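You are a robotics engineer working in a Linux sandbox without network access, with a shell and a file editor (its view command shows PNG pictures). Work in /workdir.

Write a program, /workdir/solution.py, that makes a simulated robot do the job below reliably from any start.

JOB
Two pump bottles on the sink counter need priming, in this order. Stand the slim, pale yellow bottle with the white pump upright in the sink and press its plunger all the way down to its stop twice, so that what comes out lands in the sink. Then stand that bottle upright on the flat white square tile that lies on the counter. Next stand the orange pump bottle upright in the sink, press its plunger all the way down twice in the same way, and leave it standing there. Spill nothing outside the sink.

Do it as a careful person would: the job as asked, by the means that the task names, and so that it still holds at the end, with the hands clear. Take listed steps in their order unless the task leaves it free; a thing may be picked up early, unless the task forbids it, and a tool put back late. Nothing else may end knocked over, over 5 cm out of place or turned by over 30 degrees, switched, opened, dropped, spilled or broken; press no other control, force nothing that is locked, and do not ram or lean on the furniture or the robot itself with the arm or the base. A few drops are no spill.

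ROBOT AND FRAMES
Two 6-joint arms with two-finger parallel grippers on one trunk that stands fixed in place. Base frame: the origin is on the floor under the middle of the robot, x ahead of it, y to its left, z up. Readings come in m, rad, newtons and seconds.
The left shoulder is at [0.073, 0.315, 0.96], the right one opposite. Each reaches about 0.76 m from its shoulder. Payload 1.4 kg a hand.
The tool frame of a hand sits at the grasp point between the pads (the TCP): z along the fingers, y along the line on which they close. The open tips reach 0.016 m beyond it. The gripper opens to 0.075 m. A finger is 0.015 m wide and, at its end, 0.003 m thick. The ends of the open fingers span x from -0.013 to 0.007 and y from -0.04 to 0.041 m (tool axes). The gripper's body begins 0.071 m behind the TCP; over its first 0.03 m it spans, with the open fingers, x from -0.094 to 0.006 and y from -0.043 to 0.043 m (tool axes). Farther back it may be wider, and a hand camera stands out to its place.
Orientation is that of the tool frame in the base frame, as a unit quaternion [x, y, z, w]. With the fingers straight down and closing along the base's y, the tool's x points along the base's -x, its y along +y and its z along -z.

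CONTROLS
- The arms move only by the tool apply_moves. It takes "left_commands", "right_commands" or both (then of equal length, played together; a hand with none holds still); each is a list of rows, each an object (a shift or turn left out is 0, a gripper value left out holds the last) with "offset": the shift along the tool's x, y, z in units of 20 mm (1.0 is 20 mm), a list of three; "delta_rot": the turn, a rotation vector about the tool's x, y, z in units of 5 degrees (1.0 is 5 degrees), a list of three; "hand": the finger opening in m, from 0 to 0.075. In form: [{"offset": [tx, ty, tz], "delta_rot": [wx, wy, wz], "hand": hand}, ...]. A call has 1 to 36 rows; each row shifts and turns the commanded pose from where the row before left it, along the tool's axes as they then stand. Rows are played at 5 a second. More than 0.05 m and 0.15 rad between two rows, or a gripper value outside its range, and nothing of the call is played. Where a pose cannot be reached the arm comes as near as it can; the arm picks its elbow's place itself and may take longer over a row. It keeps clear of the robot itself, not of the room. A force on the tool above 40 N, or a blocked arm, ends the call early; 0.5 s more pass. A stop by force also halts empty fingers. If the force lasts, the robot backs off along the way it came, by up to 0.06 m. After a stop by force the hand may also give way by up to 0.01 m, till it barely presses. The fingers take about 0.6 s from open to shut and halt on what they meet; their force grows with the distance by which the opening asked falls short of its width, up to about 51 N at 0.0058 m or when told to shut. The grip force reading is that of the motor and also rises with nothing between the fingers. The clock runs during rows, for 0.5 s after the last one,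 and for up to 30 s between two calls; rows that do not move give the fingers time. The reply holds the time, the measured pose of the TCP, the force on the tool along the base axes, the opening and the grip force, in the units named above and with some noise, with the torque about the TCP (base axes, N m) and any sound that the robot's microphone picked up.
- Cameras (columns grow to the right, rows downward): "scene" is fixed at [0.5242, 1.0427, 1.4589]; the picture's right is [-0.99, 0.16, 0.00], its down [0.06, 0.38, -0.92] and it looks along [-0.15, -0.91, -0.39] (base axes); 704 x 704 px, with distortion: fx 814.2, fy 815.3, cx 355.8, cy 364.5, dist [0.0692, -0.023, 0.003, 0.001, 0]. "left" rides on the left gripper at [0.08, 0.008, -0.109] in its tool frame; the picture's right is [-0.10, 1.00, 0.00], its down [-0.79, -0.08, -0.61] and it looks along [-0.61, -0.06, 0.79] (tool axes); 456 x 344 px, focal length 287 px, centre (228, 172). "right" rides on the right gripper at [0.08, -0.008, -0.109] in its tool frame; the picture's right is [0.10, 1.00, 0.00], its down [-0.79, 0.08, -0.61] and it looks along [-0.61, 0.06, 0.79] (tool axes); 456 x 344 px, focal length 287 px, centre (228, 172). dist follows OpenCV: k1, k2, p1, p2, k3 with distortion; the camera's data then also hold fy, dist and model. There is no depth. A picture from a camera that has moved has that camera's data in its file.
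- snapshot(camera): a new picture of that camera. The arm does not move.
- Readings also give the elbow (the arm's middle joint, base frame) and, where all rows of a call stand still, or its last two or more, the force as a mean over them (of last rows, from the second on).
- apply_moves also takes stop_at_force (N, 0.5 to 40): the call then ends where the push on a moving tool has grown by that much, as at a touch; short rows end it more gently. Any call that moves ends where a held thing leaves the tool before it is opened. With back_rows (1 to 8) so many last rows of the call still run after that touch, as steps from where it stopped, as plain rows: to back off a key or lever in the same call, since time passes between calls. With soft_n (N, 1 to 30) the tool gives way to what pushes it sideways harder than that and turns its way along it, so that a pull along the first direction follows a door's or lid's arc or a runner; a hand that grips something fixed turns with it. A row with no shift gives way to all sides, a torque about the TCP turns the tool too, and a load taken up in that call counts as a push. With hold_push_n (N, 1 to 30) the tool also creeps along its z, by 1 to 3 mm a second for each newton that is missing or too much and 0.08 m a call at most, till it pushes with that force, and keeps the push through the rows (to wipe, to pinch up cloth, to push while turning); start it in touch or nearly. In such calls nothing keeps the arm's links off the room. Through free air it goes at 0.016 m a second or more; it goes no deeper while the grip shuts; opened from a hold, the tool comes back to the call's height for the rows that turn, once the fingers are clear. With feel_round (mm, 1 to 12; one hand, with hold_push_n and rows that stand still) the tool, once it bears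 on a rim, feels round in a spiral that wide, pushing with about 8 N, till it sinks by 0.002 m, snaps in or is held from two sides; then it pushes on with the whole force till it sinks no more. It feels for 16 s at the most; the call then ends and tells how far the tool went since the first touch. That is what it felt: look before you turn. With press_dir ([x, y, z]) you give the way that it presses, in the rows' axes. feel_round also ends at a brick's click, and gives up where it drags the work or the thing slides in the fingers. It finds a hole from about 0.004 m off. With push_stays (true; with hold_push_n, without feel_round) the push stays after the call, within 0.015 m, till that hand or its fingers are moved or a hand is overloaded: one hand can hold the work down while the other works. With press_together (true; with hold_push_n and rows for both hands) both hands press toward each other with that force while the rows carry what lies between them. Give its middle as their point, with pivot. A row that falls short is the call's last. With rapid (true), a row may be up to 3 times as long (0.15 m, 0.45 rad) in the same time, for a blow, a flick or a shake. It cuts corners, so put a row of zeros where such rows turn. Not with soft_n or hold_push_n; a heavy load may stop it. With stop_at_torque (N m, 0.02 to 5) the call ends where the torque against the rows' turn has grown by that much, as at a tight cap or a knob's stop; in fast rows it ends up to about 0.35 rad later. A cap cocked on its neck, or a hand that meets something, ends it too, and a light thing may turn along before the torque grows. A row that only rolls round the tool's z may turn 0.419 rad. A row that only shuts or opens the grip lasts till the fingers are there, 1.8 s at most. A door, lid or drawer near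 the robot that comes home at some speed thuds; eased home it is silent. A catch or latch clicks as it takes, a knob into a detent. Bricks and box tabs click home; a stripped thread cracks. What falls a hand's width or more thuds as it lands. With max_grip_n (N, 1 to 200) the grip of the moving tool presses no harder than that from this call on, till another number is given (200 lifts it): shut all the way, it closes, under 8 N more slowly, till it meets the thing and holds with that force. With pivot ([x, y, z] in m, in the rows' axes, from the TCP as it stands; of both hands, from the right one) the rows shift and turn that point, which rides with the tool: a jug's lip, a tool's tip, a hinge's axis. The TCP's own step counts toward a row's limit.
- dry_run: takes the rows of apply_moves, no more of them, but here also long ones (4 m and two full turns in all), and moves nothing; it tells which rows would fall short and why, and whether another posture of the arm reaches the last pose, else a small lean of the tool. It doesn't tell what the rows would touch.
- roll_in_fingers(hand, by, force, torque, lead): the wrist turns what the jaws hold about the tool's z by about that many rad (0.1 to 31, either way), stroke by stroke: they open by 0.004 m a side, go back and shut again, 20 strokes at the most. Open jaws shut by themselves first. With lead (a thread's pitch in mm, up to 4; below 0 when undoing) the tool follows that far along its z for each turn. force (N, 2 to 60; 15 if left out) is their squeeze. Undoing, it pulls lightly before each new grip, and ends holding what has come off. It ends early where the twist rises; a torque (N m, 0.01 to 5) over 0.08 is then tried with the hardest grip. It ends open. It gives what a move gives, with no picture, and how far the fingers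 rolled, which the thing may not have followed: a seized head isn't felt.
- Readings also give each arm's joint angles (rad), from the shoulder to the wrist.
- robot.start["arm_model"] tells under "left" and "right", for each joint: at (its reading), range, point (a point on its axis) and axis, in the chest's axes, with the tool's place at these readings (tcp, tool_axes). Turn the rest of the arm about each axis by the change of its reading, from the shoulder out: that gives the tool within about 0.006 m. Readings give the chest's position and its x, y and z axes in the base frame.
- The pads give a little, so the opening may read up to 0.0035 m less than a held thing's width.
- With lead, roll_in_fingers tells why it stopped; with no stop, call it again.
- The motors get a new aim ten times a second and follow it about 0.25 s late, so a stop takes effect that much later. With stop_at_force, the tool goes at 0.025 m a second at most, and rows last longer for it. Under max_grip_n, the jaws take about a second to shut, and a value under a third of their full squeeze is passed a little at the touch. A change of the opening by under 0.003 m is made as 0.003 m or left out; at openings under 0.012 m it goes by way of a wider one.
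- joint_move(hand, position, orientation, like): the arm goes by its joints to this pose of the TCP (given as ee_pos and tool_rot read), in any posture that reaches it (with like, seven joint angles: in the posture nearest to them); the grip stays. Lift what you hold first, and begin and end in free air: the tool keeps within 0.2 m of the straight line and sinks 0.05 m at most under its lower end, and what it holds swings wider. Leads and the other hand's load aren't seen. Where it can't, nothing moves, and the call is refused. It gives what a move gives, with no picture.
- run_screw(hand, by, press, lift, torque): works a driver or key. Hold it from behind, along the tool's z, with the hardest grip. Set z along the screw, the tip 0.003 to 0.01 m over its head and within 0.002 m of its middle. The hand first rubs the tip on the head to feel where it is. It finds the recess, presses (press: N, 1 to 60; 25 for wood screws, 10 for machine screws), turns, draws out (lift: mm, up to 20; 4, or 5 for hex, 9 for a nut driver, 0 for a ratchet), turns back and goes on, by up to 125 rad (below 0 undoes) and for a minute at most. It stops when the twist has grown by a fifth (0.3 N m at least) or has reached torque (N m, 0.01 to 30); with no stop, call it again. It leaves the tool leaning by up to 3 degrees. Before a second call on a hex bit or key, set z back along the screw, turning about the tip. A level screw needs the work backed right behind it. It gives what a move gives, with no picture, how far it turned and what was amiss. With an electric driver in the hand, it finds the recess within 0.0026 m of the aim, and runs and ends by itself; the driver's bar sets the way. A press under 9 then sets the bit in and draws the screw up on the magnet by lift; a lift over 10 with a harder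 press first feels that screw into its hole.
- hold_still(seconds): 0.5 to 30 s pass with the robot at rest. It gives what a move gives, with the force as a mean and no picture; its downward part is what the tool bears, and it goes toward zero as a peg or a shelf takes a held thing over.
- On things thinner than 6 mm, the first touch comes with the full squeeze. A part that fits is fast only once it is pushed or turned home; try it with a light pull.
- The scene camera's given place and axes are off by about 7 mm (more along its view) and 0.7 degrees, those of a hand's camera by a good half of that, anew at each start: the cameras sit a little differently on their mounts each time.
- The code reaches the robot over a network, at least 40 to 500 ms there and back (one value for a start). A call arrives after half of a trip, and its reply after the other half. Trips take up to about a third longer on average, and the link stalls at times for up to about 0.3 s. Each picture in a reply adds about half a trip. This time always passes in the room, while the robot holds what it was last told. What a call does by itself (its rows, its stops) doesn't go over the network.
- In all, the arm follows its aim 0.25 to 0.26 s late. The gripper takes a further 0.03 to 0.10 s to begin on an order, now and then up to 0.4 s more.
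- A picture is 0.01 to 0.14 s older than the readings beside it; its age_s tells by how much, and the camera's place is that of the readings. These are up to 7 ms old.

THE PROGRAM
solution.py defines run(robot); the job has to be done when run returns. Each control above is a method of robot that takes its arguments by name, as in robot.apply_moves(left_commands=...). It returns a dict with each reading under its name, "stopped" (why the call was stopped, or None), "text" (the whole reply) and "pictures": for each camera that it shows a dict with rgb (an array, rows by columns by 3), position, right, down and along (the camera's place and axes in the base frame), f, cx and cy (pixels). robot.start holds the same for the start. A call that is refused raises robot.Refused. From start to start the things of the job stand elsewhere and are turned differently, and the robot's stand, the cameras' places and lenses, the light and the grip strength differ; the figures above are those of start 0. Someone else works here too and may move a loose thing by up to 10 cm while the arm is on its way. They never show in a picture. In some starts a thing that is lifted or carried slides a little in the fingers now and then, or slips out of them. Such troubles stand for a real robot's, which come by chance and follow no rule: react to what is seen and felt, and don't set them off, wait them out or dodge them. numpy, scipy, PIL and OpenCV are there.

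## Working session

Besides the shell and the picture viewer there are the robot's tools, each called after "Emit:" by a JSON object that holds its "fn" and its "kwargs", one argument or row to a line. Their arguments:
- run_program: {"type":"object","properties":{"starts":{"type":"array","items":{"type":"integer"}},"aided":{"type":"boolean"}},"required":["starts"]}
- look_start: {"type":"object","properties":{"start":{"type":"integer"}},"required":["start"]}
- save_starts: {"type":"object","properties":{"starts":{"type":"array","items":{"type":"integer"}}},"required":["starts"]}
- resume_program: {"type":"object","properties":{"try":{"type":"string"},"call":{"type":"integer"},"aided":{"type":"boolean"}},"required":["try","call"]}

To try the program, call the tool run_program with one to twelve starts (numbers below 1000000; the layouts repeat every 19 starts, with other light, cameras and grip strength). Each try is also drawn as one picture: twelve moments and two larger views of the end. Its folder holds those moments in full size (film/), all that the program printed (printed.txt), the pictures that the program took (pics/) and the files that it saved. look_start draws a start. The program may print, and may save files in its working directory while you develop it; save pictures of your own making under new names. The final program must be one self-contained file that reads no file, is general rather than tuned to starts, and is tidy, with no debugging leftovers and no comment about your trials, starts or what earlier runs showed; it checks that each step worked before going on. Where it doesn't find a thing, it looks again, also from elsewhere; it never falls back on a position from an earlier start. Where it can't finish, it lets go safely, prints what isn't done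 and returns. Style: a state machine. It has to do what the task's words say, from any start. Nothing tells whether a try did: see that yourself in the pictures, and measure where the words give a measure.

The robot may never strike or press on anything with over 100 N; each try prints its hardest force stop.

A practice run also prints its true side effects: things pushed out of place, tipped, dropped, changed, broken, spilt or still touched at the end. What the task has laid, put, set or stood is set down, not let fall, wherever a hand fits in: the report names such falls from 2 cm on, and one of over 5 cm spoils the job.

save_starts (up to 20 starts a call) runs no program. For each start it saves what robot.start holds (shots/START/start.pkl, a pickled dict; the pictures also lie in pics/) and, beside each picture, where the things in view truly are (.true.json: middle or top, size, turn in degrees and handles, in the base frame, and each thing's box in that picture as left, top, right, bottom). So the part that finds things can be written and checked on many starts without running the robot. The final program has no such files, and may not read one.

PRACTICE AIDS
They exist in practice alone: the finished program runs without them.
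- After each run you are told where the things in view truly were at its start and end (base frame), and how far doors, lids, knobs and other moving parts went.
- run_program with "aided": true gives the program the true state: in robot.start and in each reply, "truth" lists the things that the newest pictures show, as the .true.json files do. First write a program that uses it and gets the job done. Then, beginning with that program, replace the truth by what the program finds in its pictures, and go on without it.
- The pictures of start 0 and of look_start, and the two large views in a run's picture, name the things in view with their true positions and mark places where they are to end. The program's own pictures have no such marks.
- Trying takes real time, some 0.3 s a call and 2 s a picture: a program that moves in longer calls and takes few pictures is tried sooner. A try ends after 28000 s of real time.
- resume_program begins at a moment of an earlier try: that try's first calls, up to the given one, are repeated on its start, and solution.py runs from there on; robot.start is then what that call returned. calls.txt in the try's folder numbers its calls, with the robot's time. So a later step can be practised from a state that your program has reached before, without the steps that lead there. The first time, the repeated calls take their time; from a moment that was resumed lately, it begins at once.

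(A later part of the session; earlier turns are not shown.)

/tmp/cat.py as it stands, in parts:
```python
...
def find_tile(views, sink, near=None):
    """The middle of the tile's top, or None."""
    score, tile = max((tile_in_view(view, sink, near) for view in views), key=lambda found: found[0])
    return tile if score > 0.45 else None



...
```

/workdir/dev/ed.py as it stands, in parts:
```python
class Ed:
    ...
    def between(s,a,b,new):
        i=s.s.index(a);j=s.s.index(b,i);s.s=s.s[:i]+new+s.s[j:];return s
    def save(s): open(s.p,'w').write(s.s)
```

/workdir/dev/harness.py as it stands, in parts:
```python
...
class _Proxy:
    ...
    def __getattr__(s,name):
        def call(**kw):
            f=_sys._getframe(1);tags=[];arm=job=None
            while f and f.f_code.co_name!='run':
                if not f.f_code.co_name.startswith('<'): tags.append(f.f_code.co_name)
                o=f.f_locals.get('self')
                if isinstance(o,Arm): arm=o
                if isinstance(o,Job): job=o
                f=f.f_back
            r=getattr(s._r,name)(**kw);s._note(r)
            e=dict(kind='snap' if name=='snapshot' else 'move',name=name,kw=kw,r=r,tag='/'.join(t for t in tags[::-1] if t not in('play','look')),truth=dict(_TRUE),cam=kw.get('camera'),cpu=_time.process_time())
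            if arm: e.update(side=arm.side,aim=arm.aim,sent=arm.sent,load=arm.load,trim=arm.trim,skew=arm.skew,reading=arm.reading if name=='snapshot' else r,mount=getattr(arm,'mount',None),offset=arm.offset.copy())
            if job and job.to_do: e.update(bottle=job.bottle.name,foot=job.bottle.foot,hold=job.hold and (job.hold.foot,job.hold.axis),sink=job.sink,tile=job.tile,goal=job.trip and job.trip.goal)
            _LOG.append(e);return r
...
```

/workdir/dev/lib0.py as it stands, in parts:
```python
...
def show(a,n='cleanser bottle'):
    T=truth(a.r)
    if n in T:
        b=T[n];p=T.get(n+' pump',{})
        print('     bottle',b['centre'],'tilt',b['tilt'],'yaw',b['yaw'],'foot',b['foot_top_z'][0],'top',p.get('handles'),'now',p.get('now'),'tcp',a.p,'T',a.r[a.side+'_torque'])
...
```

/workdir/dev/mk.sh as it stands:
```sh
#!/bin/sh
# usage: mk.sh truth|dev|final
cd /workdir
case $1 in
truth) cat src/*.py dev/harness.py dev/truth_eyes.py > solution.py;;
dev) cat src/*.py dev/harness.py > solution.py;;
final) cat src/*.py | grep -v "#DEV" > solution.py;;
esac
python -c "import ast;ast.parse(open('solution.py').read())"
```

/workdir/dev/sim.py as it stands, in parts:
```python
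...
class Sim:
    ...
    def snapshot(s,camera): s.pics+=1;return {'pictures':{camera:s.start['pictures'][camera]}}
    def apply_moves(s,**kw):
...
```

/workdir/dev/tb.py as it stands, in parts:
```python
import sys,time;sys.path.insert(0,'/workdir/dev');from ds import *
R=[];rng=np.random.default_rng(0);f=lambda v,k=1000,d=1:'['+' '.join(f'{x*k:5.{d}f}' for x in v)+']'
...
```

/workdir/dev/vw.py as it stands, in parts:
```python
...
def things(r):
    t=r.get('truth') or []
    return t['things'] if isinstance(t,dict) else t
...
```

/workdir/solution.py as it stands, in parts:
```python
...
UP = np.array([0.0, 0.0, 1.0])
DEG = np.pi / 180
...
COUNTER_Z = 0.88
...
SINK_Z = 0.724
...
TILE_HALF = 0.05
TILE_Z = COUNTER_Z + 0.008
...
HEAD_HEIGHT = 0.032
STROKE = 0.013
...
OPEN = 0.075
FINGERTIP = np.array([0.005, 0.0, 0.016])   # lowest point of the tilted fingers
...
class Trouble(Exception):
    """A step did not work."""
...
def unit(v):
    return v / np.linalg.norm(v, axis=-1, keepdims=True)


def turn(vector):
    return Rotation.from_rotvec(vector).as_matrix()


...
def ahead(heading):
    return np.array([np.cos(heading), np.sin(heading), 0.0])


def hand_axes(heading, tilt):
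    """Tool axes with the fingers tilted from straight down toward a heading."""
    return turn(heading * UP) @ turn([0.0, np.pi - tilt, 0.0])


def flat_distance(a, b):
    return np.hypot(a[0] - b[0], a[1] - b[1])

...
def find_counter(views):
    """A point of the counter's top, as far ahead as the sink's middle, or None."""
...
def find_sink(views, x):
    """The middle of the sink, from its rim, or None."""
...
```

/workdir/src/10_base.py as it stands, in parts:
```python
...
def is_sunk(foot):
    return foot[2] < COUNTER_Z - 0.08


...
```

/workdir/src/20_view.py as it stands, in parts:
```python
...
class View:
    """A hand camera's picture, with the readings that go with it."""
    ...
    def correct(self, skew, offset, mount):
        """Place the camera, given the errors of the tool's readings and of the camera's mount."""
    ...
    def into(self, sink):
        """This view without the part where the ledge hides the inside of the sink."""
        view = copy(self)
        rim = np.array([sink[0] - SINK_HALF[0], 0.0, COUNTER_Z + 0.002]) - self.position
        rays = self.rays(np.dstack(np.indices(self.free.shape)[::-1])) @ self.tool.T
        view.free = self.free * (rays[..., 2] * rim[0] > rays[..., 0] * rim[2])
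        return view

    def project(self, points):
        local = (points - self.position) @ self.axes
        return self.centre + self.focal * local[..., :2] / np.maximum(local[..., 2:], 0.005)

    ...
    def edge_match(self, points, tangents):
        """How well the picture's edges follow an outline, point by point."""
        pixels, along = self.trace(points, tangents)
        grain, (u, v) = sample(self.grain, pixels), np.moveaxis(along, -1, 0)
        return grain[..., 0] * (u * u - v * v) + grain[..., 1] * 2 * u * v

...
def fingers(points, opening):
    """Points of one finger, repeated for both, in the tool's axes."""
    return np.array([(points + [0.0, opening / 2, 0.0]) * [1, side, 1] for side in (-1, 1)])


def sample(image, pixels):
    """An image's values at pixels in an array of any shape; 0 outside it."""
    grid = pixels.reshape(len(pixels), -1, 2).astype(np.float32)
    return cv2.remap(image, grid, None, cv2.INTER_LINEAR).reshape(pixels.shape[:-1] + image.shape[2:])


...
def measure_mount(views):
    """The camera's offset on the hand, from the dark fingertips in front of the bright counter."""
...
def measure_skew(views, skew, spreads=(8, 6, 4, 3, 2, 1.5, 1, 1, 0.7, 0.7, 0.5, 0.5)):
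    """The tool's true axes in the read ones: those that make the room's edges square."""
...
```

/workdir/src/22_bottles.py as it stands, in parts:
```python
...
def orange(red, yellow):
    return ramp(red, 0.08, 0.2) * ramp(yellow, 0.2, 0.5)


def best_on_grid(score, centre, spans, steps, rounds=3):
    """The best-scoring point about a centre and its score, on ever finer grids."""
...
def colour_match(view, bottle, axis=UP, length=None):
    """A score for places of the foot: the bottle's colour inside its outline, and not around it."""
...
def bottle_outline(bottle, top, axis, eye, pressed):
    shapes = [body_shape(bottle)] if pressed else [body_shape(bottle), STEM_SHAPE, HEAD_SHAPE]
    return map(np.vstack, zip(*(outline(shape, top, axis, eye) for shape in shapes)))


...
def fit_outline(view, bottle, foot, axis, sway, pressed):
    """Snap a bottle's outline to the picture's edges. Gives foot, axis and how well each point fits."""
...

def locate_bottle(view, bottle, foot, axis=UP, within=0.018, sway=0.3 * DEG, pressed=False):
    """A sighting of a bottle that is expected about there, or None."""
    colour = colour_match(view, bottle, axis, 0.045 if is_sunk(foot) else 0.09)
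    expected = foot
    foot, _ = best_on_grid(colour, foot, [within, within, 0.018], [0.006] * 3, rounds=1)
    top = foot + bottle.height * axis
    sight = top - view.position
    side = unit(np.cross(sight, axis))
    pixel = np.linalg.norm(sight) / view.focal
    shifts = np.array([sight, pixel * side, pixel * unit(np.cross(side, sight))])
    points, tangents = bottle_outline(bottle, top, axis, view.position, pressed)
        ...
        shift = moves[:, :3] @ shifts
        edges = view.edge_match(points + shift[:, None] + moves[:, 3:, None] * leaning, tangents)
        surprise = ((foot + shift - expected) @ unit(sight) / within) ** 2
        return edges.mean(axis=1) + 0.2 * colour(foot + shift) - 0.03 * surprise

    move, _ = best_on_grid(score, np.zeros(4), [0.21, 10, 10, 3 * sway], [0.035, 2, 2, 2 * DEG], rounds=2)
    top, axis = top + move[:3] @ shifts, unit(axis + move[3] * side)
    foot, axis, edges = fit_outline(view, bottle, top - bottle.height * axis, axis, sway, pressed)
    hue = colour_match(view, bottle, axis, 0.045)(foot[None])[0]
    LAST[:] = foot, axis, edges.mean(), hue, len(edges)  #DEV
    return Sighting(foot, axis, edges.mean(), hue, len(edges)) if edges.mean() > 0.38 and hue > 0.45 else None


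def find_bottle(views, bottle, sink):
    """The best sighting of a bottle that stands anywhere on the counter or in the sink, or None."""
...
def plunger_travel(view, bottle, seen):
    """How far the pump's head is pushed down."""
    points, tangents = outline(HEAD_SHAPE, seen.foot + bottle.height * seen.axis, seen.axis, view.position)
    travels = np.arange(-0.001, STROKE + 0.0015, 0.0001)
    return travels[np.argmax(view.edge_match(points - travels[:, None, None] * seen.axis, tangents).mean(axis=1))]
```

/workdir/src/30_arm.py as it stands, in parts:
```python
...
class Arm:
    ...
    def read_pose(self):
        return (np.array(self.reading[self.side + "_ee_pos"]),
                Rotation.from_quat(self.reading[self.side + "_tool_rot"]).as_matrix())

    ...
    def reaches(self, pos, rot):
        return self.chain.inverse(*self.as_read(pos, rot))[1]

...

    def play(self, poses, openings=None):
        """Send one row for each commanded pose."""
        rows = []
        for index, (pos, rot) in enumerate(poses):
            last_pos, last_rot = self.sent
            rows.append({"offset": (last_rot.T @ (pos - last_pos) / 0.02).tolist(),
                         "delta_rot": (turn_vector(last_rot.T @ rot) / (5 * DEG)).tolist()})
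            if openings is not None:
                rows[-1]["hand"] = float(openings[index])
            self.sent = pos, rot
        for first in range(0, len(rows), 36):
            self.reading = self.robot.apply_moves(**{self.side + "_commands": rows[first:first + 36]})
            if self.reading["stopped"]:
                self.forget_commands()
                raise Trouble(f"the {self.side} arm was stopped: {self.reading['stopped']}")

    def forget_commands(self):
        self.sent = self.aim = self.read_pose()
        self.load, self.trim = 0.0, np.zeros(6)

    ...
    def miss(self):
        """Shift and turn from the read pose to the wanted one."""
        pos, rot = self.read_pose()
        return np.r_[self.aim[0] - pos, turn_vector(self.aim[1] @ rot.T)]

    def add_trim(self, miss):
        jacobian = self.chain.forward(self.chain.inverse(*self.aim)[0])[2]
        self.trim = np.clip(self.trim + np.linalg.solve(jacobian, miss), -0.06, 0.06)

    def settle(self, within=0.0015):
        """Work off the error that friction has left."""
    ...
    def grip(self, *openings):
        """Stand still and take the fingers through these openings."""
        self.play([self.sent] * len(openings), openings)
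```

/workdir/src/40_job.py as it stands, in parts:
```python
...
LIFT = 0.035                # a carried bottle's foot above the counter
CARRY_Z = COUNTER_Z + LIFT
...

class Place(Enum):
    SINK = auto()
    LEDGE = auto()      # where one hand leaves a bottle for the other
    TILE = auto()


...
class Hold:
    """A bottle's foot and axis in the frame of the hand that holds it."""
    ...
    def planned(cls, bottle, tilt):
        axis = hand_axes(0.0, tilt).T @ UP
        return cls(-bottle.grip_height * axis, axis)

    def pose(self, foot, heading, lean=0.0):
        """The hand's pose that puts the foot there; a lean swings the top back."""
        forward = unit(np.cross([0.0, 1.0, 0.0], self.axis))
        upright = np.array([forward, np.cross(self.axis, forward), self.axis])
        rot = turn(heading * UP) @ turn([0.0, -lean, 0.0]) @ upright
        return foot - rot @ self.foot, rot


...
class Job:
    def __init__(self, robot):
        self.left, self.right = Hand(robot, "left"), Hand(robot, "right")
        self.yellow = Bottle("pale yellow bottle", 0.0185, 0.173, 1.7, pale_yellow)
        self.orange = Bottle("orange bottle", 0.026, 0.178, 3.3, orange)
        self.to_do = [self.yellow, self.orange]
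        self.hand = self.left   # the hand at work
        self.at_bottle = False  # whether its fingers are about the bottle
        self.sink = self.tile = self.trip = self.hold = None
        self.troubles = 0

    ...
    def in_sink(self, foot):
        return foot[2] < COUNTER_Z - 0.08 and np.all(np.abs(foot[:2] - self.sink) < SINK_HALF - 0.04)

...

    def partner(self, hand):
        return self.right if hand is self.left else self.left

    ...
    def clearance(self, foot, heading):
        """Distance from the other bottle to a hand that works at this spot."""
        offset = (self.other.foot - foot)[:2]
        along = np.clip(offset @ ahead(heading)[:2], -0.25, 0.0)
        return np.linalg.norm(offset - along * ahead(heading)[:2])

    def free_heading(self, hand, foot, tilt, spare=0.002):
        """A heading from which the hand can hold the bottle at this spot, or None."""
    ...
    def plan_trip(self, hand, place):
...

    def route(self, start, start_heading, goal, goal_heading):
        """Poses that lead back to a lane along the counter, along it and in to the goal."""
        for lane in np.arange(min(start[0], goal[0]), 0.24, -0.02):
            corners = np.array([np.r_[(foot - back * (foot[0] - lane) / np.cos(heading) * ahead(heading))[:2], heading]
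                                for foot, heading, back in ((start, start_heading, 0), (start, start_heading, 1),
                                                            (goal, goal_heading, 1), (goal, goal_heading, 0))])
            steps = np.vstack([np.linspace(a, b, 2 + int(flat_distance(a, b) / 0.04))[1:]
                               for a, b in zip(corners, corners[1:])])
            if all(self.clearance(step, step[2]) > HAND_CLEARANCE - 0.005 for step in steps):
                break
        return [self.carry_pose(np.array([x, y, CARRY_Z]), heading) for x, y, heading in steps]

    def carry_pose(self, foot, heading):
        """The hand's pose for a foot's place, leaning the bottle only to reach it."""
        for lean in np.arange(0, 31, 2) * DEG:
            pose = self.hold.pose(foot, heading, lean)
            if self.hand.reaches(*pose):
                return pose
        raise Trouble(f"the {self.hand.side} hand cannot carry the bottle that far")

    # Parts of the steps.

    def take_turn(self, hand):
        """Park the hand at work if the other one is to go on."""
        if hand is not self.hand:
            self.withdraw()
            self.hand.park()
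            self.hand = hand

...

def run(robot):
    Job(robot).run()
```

View /workdir/v/a.png

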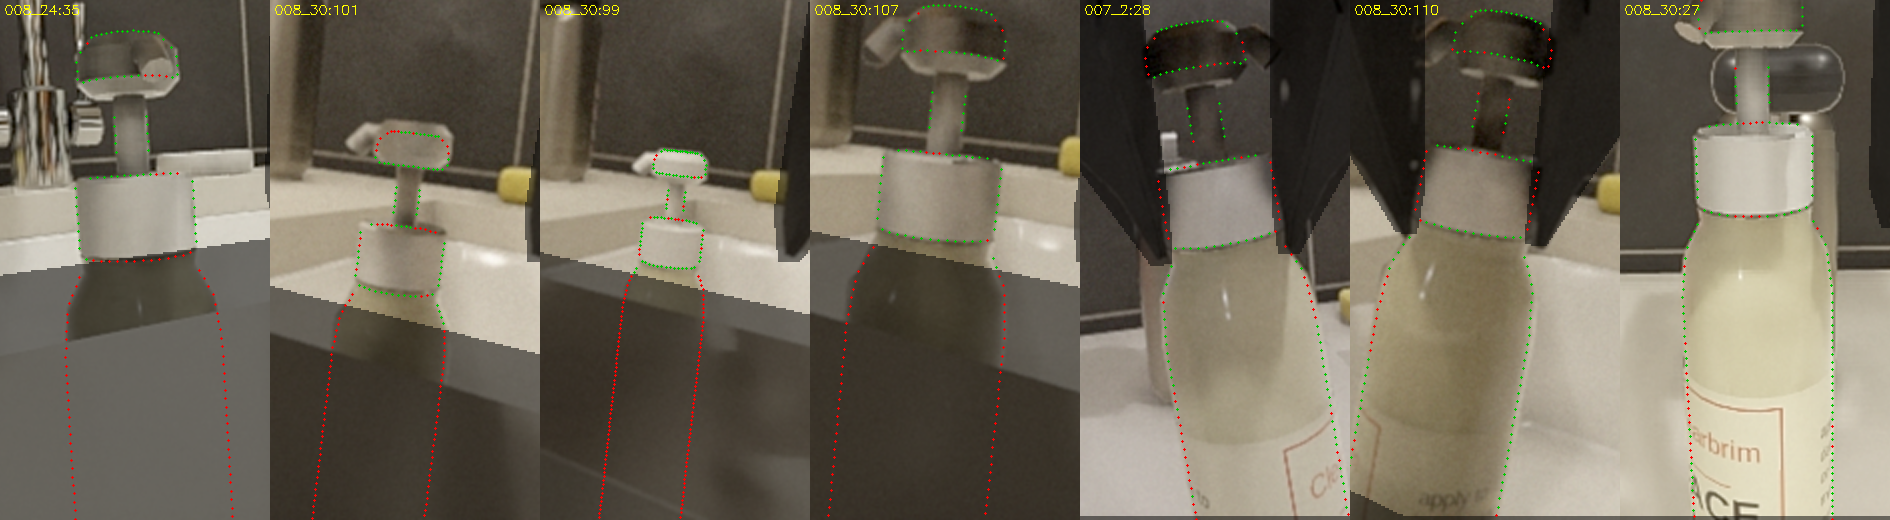

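```bash
cd /workdir && python - <<'E'
import sys;sys.path.insert(0,'/workdir/dev');from ed import Ed
Ed('src/20_view.py').sub("COUNTER_Z + 0.002]","COUNTER_Z - 0.003]").save()
Ed('src/22_bottles.py').between("def locate_bottle","    hue = colour_match",'''def search_outline(view, bottle, foot, axis, sway, pressed, prior):
    """Slide a bottle's outline over the picture near a place. Gives the best score, foot and axis."""
    top = foot + bottle.height * axis
    sight = top - view.position
    side = unit(np.cross(sight, axis))
    pixel = np.linalg.norm(sight) / view.focal
    shifts = np.array([sight, pixel * side, pixel * unit(np.cross(side, sight))])
    points, tangents = bottle_outline(bottle, top, axis, view.position, pressed)
    seen = sample(view.free, view.project(points)) > 0.5
    points, tangents = points[seen], tangents[seen]
    leaning = np.outer((points - top) @ axis, side)
    if len(points) < 40:
        return -np.inf, foot, axis

    def score(moves):
        shift = moves[:, :3] @ shifts
        edges = view.edge_match(points + shift[:, None] + moves[:, 3:, None] * leaning, tangents)
        return edges.mean(axis=1) + prior(foot + shift)

    move, best = best_on_grid(score, np.zeros(4), [0.21, 12, 12, 3 * sway], [0.035, 2, 2, 2 * DEG], rounds=2)
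    axis = unit(axis + move[3] * side)
    return best, top + move[:3] @ shifts - bottle.height * axis, axis


def locate_bottle(view, bottle, expected, axis=UP, within=0.018, sway=0.3 * DEG, pressed=False):
    """A sighting of a bottle whose foot is expected about there, or None."""
    colour = colour_match(view, bottle, axis, 0.045 if is_sunk(expected) else 0.09)
    coloured, _ = best_on_grid(colour, expected, [within, within, min(within, 0.03)], [0.006] * 3, rounds=1)
    sight = unit(expected + bottle.height * axis - view.position)

    def prior(feet):
        return 0.2 * colour(feet) - 0.03 * ((feet - expected) @ sight / within) ** 2

    best, foot, axis = max((search_outline(view, bottle, start, axis, sway, pressed, prior)
                            for start in (expected, coloured)), key=lambda found: found[0])
    if best < 0.2:
        return None
    foot, axis, edges = fit_outline(view, bottle, foot, axis, sway, pressed)
''').save()
Ed('src/30_arm.py').sub('''        for first in range(0, len(rows), 36):
            self.reading = self.robot.apply_moves(**{self.side + "_commands": rows[first:first + 36]})
            if self.reading["stopped"]:
                self.forget_commands()
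                raise Trouble(f"the {self.side} arm was stopped: {self.reading['stopped']}")
''','''        for first in range(0, len(rows), 36):
            self.reading = self.robot.apply_moves(**{self.side + "_commands": rows[first:first + 36]})
            self.sent = poses[:first + 36][-1]
            if self.reading["stopped"]:
                self.forget_commands()
                raise Trouble(f"the {self.side} arm was stopped: {self.reading['stopped']}")
''').sub('''        for index, (pos, rot) in enumerate(poses):
            last_pos, last_rot = self.sent
''','''        for (last_pos, last_rot), (pos, rot) in zip([self.sent] + poses, poses):
''').sub('''            if openings is not None:
                rows[-1]["hand"] = float(openings[index])
            self.sent = pos, rot
''','''        for row, opening in zip(rows, openings):
            row["hand"] = float(opening)
''').sub("openings=None","openings=()").save()
E
cat > src/35_hand.py <<'E'

class Hand(Arm):
    """An arm with its camera and its standard moves."""

    def __init__(self, robot, side):
        super().__init__(robot, side)
        self.mount = np.zeros(3)    # the camera's true place on the hand, from the given one

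    def look(self):
        picture = self.robot.snapshot(camera=self.side)["pictures"][self.side]
        return View(picture, *self.read_pose(), self.opening).correct(self.skew, self.offset, self.mount)

    def rise(self):
        """Back away from the counter, then come up over it."""
        bearing = self.bearing(self.pos)
        if self.pos[2] < COUNTER_Z + 0.15:
            self.move((self.base + 0.19 * ahead(bearing) + (self.pos[2] + 0.04) * UP, hand_axes(bearing, 0.0)),
                      self.lookout(bearing))

    def lookout(self, bearing, raised=0.0):
        """A pose in front of the counter from which the camera overlooks it."""
        return self.base + 0.2 * ahead(bearing) + (COUNTER_Z + 0.22 + raised) * UP, hand_axes(bearing, 30 * DEG)

    def park(self, bearing=0.0, raised=0.0):
        self.move(*[self.lookout(angle, raised) for angle in np.linspace(self.bearing(self.pos), bearing, 4)])

    def look_toward(self, bearing, raised=0.0):
        self.park(bearing, raised)
        return self.look()

    def sweep(self, attempt):
        """Views of the counter from the outside inward, from other places at each attempt."""
        return [self.look_toward(self.outward * (angle - 8 * (attempt % 3)) * DEG, 0.04 * (attempt % 3))
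                for angle in (32, 11, -10, -31)]

    def calibrate(self, views):
        """Learn the errors of the readings from a sweep, and correct it. Gives the x of the sink's middle."""
        mount = measure_mount(views)
        if mount is None:
            raise Trouble(f"the {self.side} camera does not make out the fingertips")
        skew = measure_skew([view.correct(self.skew, self.offset, mount) for view in views], self.skew)
        counter = find_counter([view.correct(skew, self.offset, mount) for view in views])
        if counter is None:
            raise Trouble(f"the {self.side} camera does not make out the counter")
        self.skew, self.offset, self.mount = skew, self.offset + (COUNTER_Z - counter[1]) * UP, mount
        for view in views:
            view.correct(self.skew, self.offset, self.mount)
        return counter[0]

    def release(self):
        """Open slowly at first, so that a leaning bottle rights itself gently."""
        width = self.opening
        self.grip(*np.minimum(width + np.array([0.001, 0.004, 0.008, 0.012, 0.018, 0.026]), OPEN), OPEN, OPEN)

E
python - <<'E'
import sys;sys.path.insert(0,'/workdir/dev');from ed import Ed
e=Ed('src/40_job.py')
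e.between("FLEX =","class Place",'''PRESS_TILT = 48 * DEG
FLEX = 0.0003               # m / N by which the fingertips bend ahead under a press
MAX_PRESS = 30.0
STROKES = 2
EMPTY = 0.003               # shut fingers that are closer than this hold nothing
MAX_TROUBLES = 10
MAX_TRIPS = 12


class State(Enum):
    SURVEY = auto()
    LOOK = auto()
    PLAN = auto()
    APPROACH = auto()
    PICK = auto()
    CARRY = auto()
    SET_DOWN = auto()
    PUMP = auto()
    RECOVER = auto()
    GIVE_UP = auto()
    DONE = auto()


''')
e.between("        self.to_do = [","    def partner",'''        self.bottle = self.yellow   # the bottle being dealt with
        self.hand = self.left       # the hand at work
        self.at_bottle = False      # whether that hand is out over the counter
        self.sink = self.tile = self.trip = self.hold = None
        self.troubles = self.trips = 0

    def run(self):
        steps = {State.SURVEY: self.survey, State.LOOK: self.look, State.PLAN: self.plan,
                 State.APPROACH: self.approach, State.PICK: self.pick, State.CARRY: self.carry,
                 State.SET_DOWN: self.set_down, State.PUMP: self.pump, State.RECOVER: self.recover,
                 State.GIVE_UP: self.give_up}
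        state = State.SURVEY
        while state is not State.DONE:
            try:
                state = steps[state]()
            except Trouble as trouble:
                print(f"{state.name}: {trouble}")
                self.troubles += 1
                state = State.RECOVER if self.troubles <= MAX_TROUBLES else State.GIVE_UP

    # States. Each returns the next one or raises Trouble.

    def survey(self):
        """Raise both hands, calibrate their cameras, and find the sink and the loose things."""
        for hand in (self.left, self.right):
            hand.rise()
        left, right = self.left.sweep(self.troubles), self.right.sweep(self.troubles)
        self.sink = find_sink(left + right, (self.left.calibrate(left) + self.right.calibrate(right)) / 2)
        if self.sink is None:
            raise Trouble("the sink is not to be seen")
        self.find_things(left + right)
        return State.PLAN

    def look(self):
        """With both hands clear, see where everything stands now."""
        self.withdraw()
        views = []
        for place in (self.yellow.foot, self.orange.foot, self.tile):
            if place is not None:
                hand = self.by_nearness(place)[0]
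                views.append(hand.look_toward(hand.bearing(place)))
        self.find_things(views)
        return State.PLAN

    def plan(self):
        """Choose the next step from where the bottles stand and how often they were pumped."""
        if self.at_bottle and self.is_finished(self.bottle):
            return State.LOOK
        to_do = [bottle for bottle in (self.yellow, self.orange) if not self.is_finished(bottle)]
        if not to_do:
            return State.DONE
        bottle = self.bottle = to_do[0]
        place = Place.TILE if bottle is self.yellow and bottle.strokes == STROKES else Place.SINK
        if bottle.foot is None or (place is Place.TILE and self.tile is None) or self.trips > MAX_TRIPS:
            return State.GIVE_UP
        if place is Place.SINK and is_sunk(bottle.foot):
            hand, self.trip = self.hand if self.at_bottle else self.by_nearness(bottle.foot)[0], None
        else:
            hand, self.trip = self.choose_trip(place)
        if self.at_bottle and hand is not self.hand:
            return State.LOOK
        self.hand = hand
        return State.APPROACH

    def approach(self):
        """Bring the open fingers up to the bottle in stages, looking again at each."""
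        hand, bottle, trip = self.hand, self.bottle, self.trip
        if not self.at_bottle:
            heading, tilt = (trip.pick_heading, trip.tilt) if trip else self.press_stance()
            self.partner(hand).park()
            hand.park(hand.bearing(bottle.foot - 0.25 * ahead(heading)))
            self.at_bottle = True
            for back, up, lowest in ((0.13, 0.03, 0.1), (0.05, 0.015, 0.045)):
                pos = bottle.foot - back * ahead(heading)
                pos[2] = max(pos[2] + bottle.grip_height + up, COUNTER_Z + lowest)
                hand.move((pos, hand_axes(heading, tilt)))
                self.sight_bottle(0.03)
        return State.PICK if trip else State.PUMP

    def pick(self):
        """Grip the bottle by its collar and lift it."""
        hand, bottle, trip = self.hand, self.bottle, self.trip
        self.trips += 1
        for _ in range(4):
            hand.move((bottle.foot + bottle.grip_height * UP, hand_axes(trip.pick_heading, trip.tilt)),
                      speed=0.06, keep_trim=True)
            hand.settle()
            self.sight_bottle()
            if np.linalg.norm(bottle.foot + bottle.grip_height * UP - hand.pos) < 0.0035:
                break
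        else:
            raise Trouble(f"the fingers do not line up with the {bottle.name}")
        hand.grip(0.05, 0.036, 0.0, 0.0, 0.0)
        self.hold = Hold.planned(bottle, trip.tilt)
        self.check_grip()
        hand.move(self.carry_pose(bottle.foot + LIFT * UP, trip.pick_heading), load=bottle.weight, speed=0.05)
        self.check_hold()
        return State.CARRY

    def carry(self):
        """Bring the bottle over its goal, low and round the other bottle."""
        hand, trip = self.hand, self.trip
        start, heading = hand.pos + hand.rot @ self.hold.foot, hand.heading
        path = [self.carry_pose(np.r_[start[:2], z], heading) for z in np.arange(CARRY_Z, start[2] + 0.005, -0.04)[::-1]]
        if trip.place is Place.TILE:
            bearing = hand.bearing(self.tile) - hand.outward * 24 * DEG
            viewpoint = hand.base + 0.21 * ahead(bearing)
            hand.move(*path, *self.route(start, heading, viewpoint, bearing), hand.lookout(bearing), speed=0.12)
            self.aim_at_tile()
            start, heading, path = viewpoint, bearing, []
        hand.move(*path, *self.route(start, heading, trip.goal, trip.goal_heading), speed=0.12)
        self.check_hold()
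        return State.SET_DOWN

    def set_down(self):
        """Lower the bottle until it bears on its foot, let go and see that it stands."""
        hand, bottle, trip = self.hand, self.bottle, self.trip
        if trip.place is Place.SINK:
            hand.move(*[self.carry_pose(trip.goal + rise * UP, trip.goal_heading)
                        for rise in (0.15, 0.11, 0.07, LIFT)], speed=0.1)
            self.check_hold()
        self.lower(trip.goal, trip.goal_heading)
        hand.release()
        self.hold, bottle.foot = None, trip.goal
        hand.move((hand.pos + 0.03 * UP - 0.015 * ahead(hand.heading), hand.rot), speed=0.06)
        self.sight_bottle()
        return State.PLAN

    def pump(self):
        """Press the plunger to its stop with the shut fingertips, stroke by stroke."""
        hand, bottle = self.hand, self.bottle
        beside = hand.pos, hand.rot
        rot = hand_axes(hand.heading, self.press_tilt(hand.heading))
        hand.move((self.touch_point(rot) + 0.018 * UP, rot), speed=0.08)
        hand.settle(0.006)
        hand.grip(0.0, 0.0, 0.0)
        while bottle.strokes < STROKES:
            self.hover(rot)
            self.press(rot)
        hand.grip(OPEN, OPEN, OPEN)
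        hand.move(beside, speed=0.08)
        self.sight_bottle()
        return State.PLAN

    def recover(self):
        """Go on with a bottle that is still held; else clear the hand and look afresh."""
        if self.sink is None:
            return State.SURVEY
        if self.hold and self.hand.opening > EMPTY:
            self.hand.move((self.hand.pos + 0.01 * UP, self.hand.rot), load=self.bottle.weight, speed=0.05)
            self.check_hold()
            return State.CARRY
        self.hold = None
        return State.LOOK

    def give_up(self):
        """Put down what is held, clear the hand and tell what is left undone."""
        try:
            if self.hold and self.hand.opening > EMPTY:
                self.put_back()
            self.withdraw()
        except Trouble as trouble:
            print(f"Could not clear the hand: {trouble}")
        for bottle, place in ((self.yellow, "on the tile"), (self.orange, "in the sink")):
            if not self.is_finished(bottle):
                print(f"Not done: the {bottle.name}, pumped {bottle.strokes} of {STROKES} times, is to end {place}.")
        return State.DONE

    # Planning.

    @property
    def other(self):
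        return self.orange if self.bottle is self.yellow else self.yellow

    def is_finished(self, bottle):
        if bottle.foot is None or bottle.strokes < STROKES:
            return False
        return self.on_tile(bottle.foot) if bottle is self.yellow else is_sunk(bottle.foot)

    def on_tile(self, foot):
        return self.tile is not None and flat_distance(foot, self.tile) < TILE_HALF - self.yellow.radius

    def by_nearness(self, place):
        return sorted((self.left, self.right), key=lambda hand: flat_distance(hand.base, place))

''')
e.sub('''        offset = (self.other.foot - foot)[:2]
''','''        if self.other.foot is None:
            return np.inf
        offset = (self.other.foot - foot)[:2]
''').sub("foot[2] < COUNTER_Z - 0.08","is_sunk(foot)")
e.sub("    def route(self",'''    def choose_trip(self, place):
        """A hand and its trip to a place, or else to the ledge, where the other hand takes over."""
        for stop in (place, Place.LEDGE):
            for hand in self.by_nearness(self.bottle.foot):
                trip = self.plan_trip(hand, stop)
                if trip:
                    return hand, trip
        raise Trouble(f"no hand can get at the {self.bottle.name}")

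    def touch_point(self, rot):
        """Where the hand is when its fingertips rest on the pump's head."""
        return self.bottle.foot + (self.bottle.height + HEAD_HEIGHT) * UP - rot @ FINGERTIP

    def press_tilt(self, heading):
        for tilt in PRESS_TILT + np.arange(0, 13, 2) * DEG:
            rot = hand_axes(heading, tilt)
            if self.hand.reaches(self.touch_point(rot) + 0.025 * UP, rot):
                return tilt
        raise Trouble(f"the pump of the {self.bottle.name} is out of reach")

    def press_stance(self):
        heading = self.free_heading(self.hand, self.bottle.foot, 60 * DEG)
        if heading is None:
            raise Trouble(f"the hand cannot get at the pump of the {self.bottle.name}")
        return heading, self.press_tilt(heading)

    def route(self''')
e.between("    # Parts of the steps.","def run(robot)",'''    # Looking.

    def find_things(self, views):
        """Find the bottles and the tile in these views, with more views for what they do not show."""
        found = {}
        for attempt in range(3):
            if attempt:
                views = self.left.sweep(attempt) + self.right.sweep(attempt)
            for thing in {self.yellow, self.orange, Place.TILE} - set(found):
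                place = find_tile(views, self.sink) if thing is Place.TILE else find_bottle(views, thing, self.sink)
                if place is not None:
                    found[thing] = place
            if len(found) == 3:
                break
        self.tile = found.get(Place.TILE, self.tile)
        for bottle in (self.yellow, self.orange):
            bottle.foot = self.grounded(found[bottle].foot) if bottle in found else None

    def grounded(self, foot):
        """A measured foot, put at the height of what it stands on."""
        return np.r_[foot[:2], SINK_Z if is_sunk(foot) else TILE_Z if self.on_tile(foot) else COUNTER_Z]

    def view_of(self, foot):
        view = self.hand.look()
        return view.into(self.sink) if is_sunk(foot) else view

    def sight_bottle(self, within=0.018):
        """Measure where the bottle stands, from close by. Its height also tells the hand's own."""
        bottle = self.bottle
        seen = locate_bottle(self.view_of(bottle.foot), bottle, bottle.foot, within=within)
        if not seen or seen.axis[2] < np.cos(5 * DEG) or np.linalg.norm(seen.foot - bottle.foot) > within + 0.01:
            raise Trouble(f"the {bottle.name} does not stand where it was")
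        foot = seen.foot + bottle.height * (seen.axis - UP)
        bottle.foot = self.grounded(foot)
        self.hand.offset = self.hand.offset + bottle.foot - foot

    def aim_at_tile(self):
        """Look for the tile again, past the bottle in the hand."""
        hand, trip = self.hand, self.trip
        tile = find_tile([hand.look()], self.sink)
        for swing in (24, 0, -45):
            if tile is None:
                tile = find_tile([hand.look_toward(hand.bearing(self.tile) + hand.outward * swing * DEG)], self.sink)
        if tile is None:
            raise Trouble("the tile is not to be seen")
        self.tile = tile
        heading = self.free_heading(hand, tile, trip.tilt)
        if heading is None:
            self.put_back()
            raise Trouble("the tile cannot be reached with this grip")
        trip.goal, trip.goal_heading = tile, heading

    def check_grip(self):
        if self.hand.opening < EMPTY:
            raise Trouble(f"the {self.bottle.name} is not in the fingers")

    def check_hold(self):
        """Measure how the bottle now sits in the fingers."""
        self.check_grip()
        hand = self.hand
        foot, axis = hand.pos + hand.rot @ self.hold.foot, hand.rot @ self.hold.axis
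        view = self.view_of(foot)
        seen = locate_bottle(view, self.bottle, foot, axis, sway=2 * DEG)
        if not seen:
            raise Trouble(f"the {self.bottle.name} is not seen in the fingers")
        if seen.axis @ axis < np.cos(3.5 * DEG):
            axis = seen.axis
        self.hold = Hold(hand.rot.T @ (seen.foot - hand.pos), hand.rot.T @ axis)

    # Moving.

    def withdraw(self):
        """Take the fingers up and back, off the bottle, and park the hand."""
        hand = self.hand
        if self.at_bottle:
            if hand.opening < OPEN - 0.005:
                hand.grip(OPEN, OPEN, OPEN)
            pos, rot, back = hand.pos, hand.rot, -ahead(hand.heading)
            clear = pos + min(0.12, flat_distance(pos, hand.base) - 0.2) * back
            clear[2] = max(pos[2] + 0.02, COUNTER_Z + 0.14)
            hand.move((pos + 0.03 * back + 0.02 * UP, rot), (clear, rot), hand.lookout(hand.bearing(clear)), load=0.0)
            self.at_bottle = False

    def lower(self, goal, heading):
        """Bring the held bottle down until it sinks no more."""
        hand = self.hand
        pos, rot = self.hold.pose(goal, heading)
        hand.move((pos + 0.012 * UP, rot), speed=0.05)
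        hand.settle(0.003)
        hand.move((pos, rot), load=0.0, speed=0.015, keep_trim=True)
        for _ in range(7):
            height = hand.pos[2]
            hand.move((np.r_[pos[:2], height - 0.002], rot), load=hand.load - 0.7, speed=0.02, keep_trim=True)
            if hand.pos[2] > height - 0.0015:
                break
        else:
            raise Trouble(f"the {self.bottle.name} finds nothing to stand on")
        hand.move((np.r_[pos[:2], hand.pos[2]], rot), load=0.0, keep_trim=True)

    def put_back(self):
        """Stand the held bottle where it was taken from."""
        hand, foot, heading = self.hand, self.bottle.foot, self.trip.pick_heading
        hand.move(*self.route(hand.pos + hand.rot @ self.hold.foot, hand.heading, foot, heading), speed=0.12)
        self.lower(foot, heading)
        hand.release()
        self.hold = None

    def hover(self, rot):
        """Centre the fingertips just over the pump's head."""
        hand = self.hand
        for _ in range(4):
            hand.move((self.touch_point(rot) + 0.008 * UP, rot), speed=0.03, keep_trim=True)
            hand.settle()
            self.sight_bottle()
            if flat_distance(hand.pos, self.touch_point(rot)) < 0.0028:
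                return
        raise Trouble(f"the fingertips do not line up with the {self.bottle.name}")

    def press(self, rot):
        """One stroke: lean on the head until it is seen to be down, a little harder still, and ease off."""
        hand, bottle = self.hand, self.bottle
        touch, forward = self.touch_point(rot), ahead(hand.heading)

        def lean(force):
            for step in np.linspace(-hand.load, force, 1 + int(np.ceil(abs(force + hand.load) / 3.5)))[1:]:
                hand.add_trim(0.6 * hand.miss() * [1, 1, 0, 0.5, 0.5, 0.5])
                pos = np.r_[(touch - FLEX * step * forward)[:2], min(hand.pos[2], touch[2])]
                hand.move((pos, rot), load=-step, speed=0.02, keep_trim=True)

        lean(1.0)
        force, fault = 10.0, "does not reach its stop"
        while force <= MAX_PRESS:
            lean(force)
            view = self.view_of(bottle.foot)
            tip = hand.pos + hand.rot @ FINGERTIP
            seen = locate_bottle(view, bottle, tip - (bottle.height + HEAD_HEIGHT - 0.8 * STROKE) * UP,
                                 within=0.012, sway=0.3 * DEG, pressed=True)
            if not seen or flat_distance(tip, seen.foot + bottle.height * seen.axis) > 0.007:
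                fault = "slides from under the fingertips"
                break
            travel = plunger_travel(view, bottle, seen)
            print(f"{force:.1f}N {travel * 1000:.1f}", ((tip - seen.foot - bottle.height * seen.axis) @ turn(hand.heading * UP) * 1000)[:2].round(), end="; ")  #DEV
            if travel > STROKE - 0.0012:
                lean(1.2 * force)
                bottle.strokes, fault = bottle.strokes + 1, None
                break
            force += np.clip(force * (STROKE - 0.0004 - travel) / (travel + 0.002), 1.5, 7.0)
        lean(0.5)
        hand.move((touch + 0.016 * UP, rot), load=0.0, speed=0.04)
        if fault:
            raise Trouble(f"the plunger of the {bottle.name} {fault}")


''')
e.save()
Ed('dev/harness.py').sub("if job and job.to_do:","if job:").sub("if t not in('play','look')","if t not in('play','view_of')").save()
E
dev/mk.sh dev; wc -l solution.py; python -m pyflakes solution.py 2>&1 | head
```

```text
1281 solution.py
python3.13: No module named pyflakes
```

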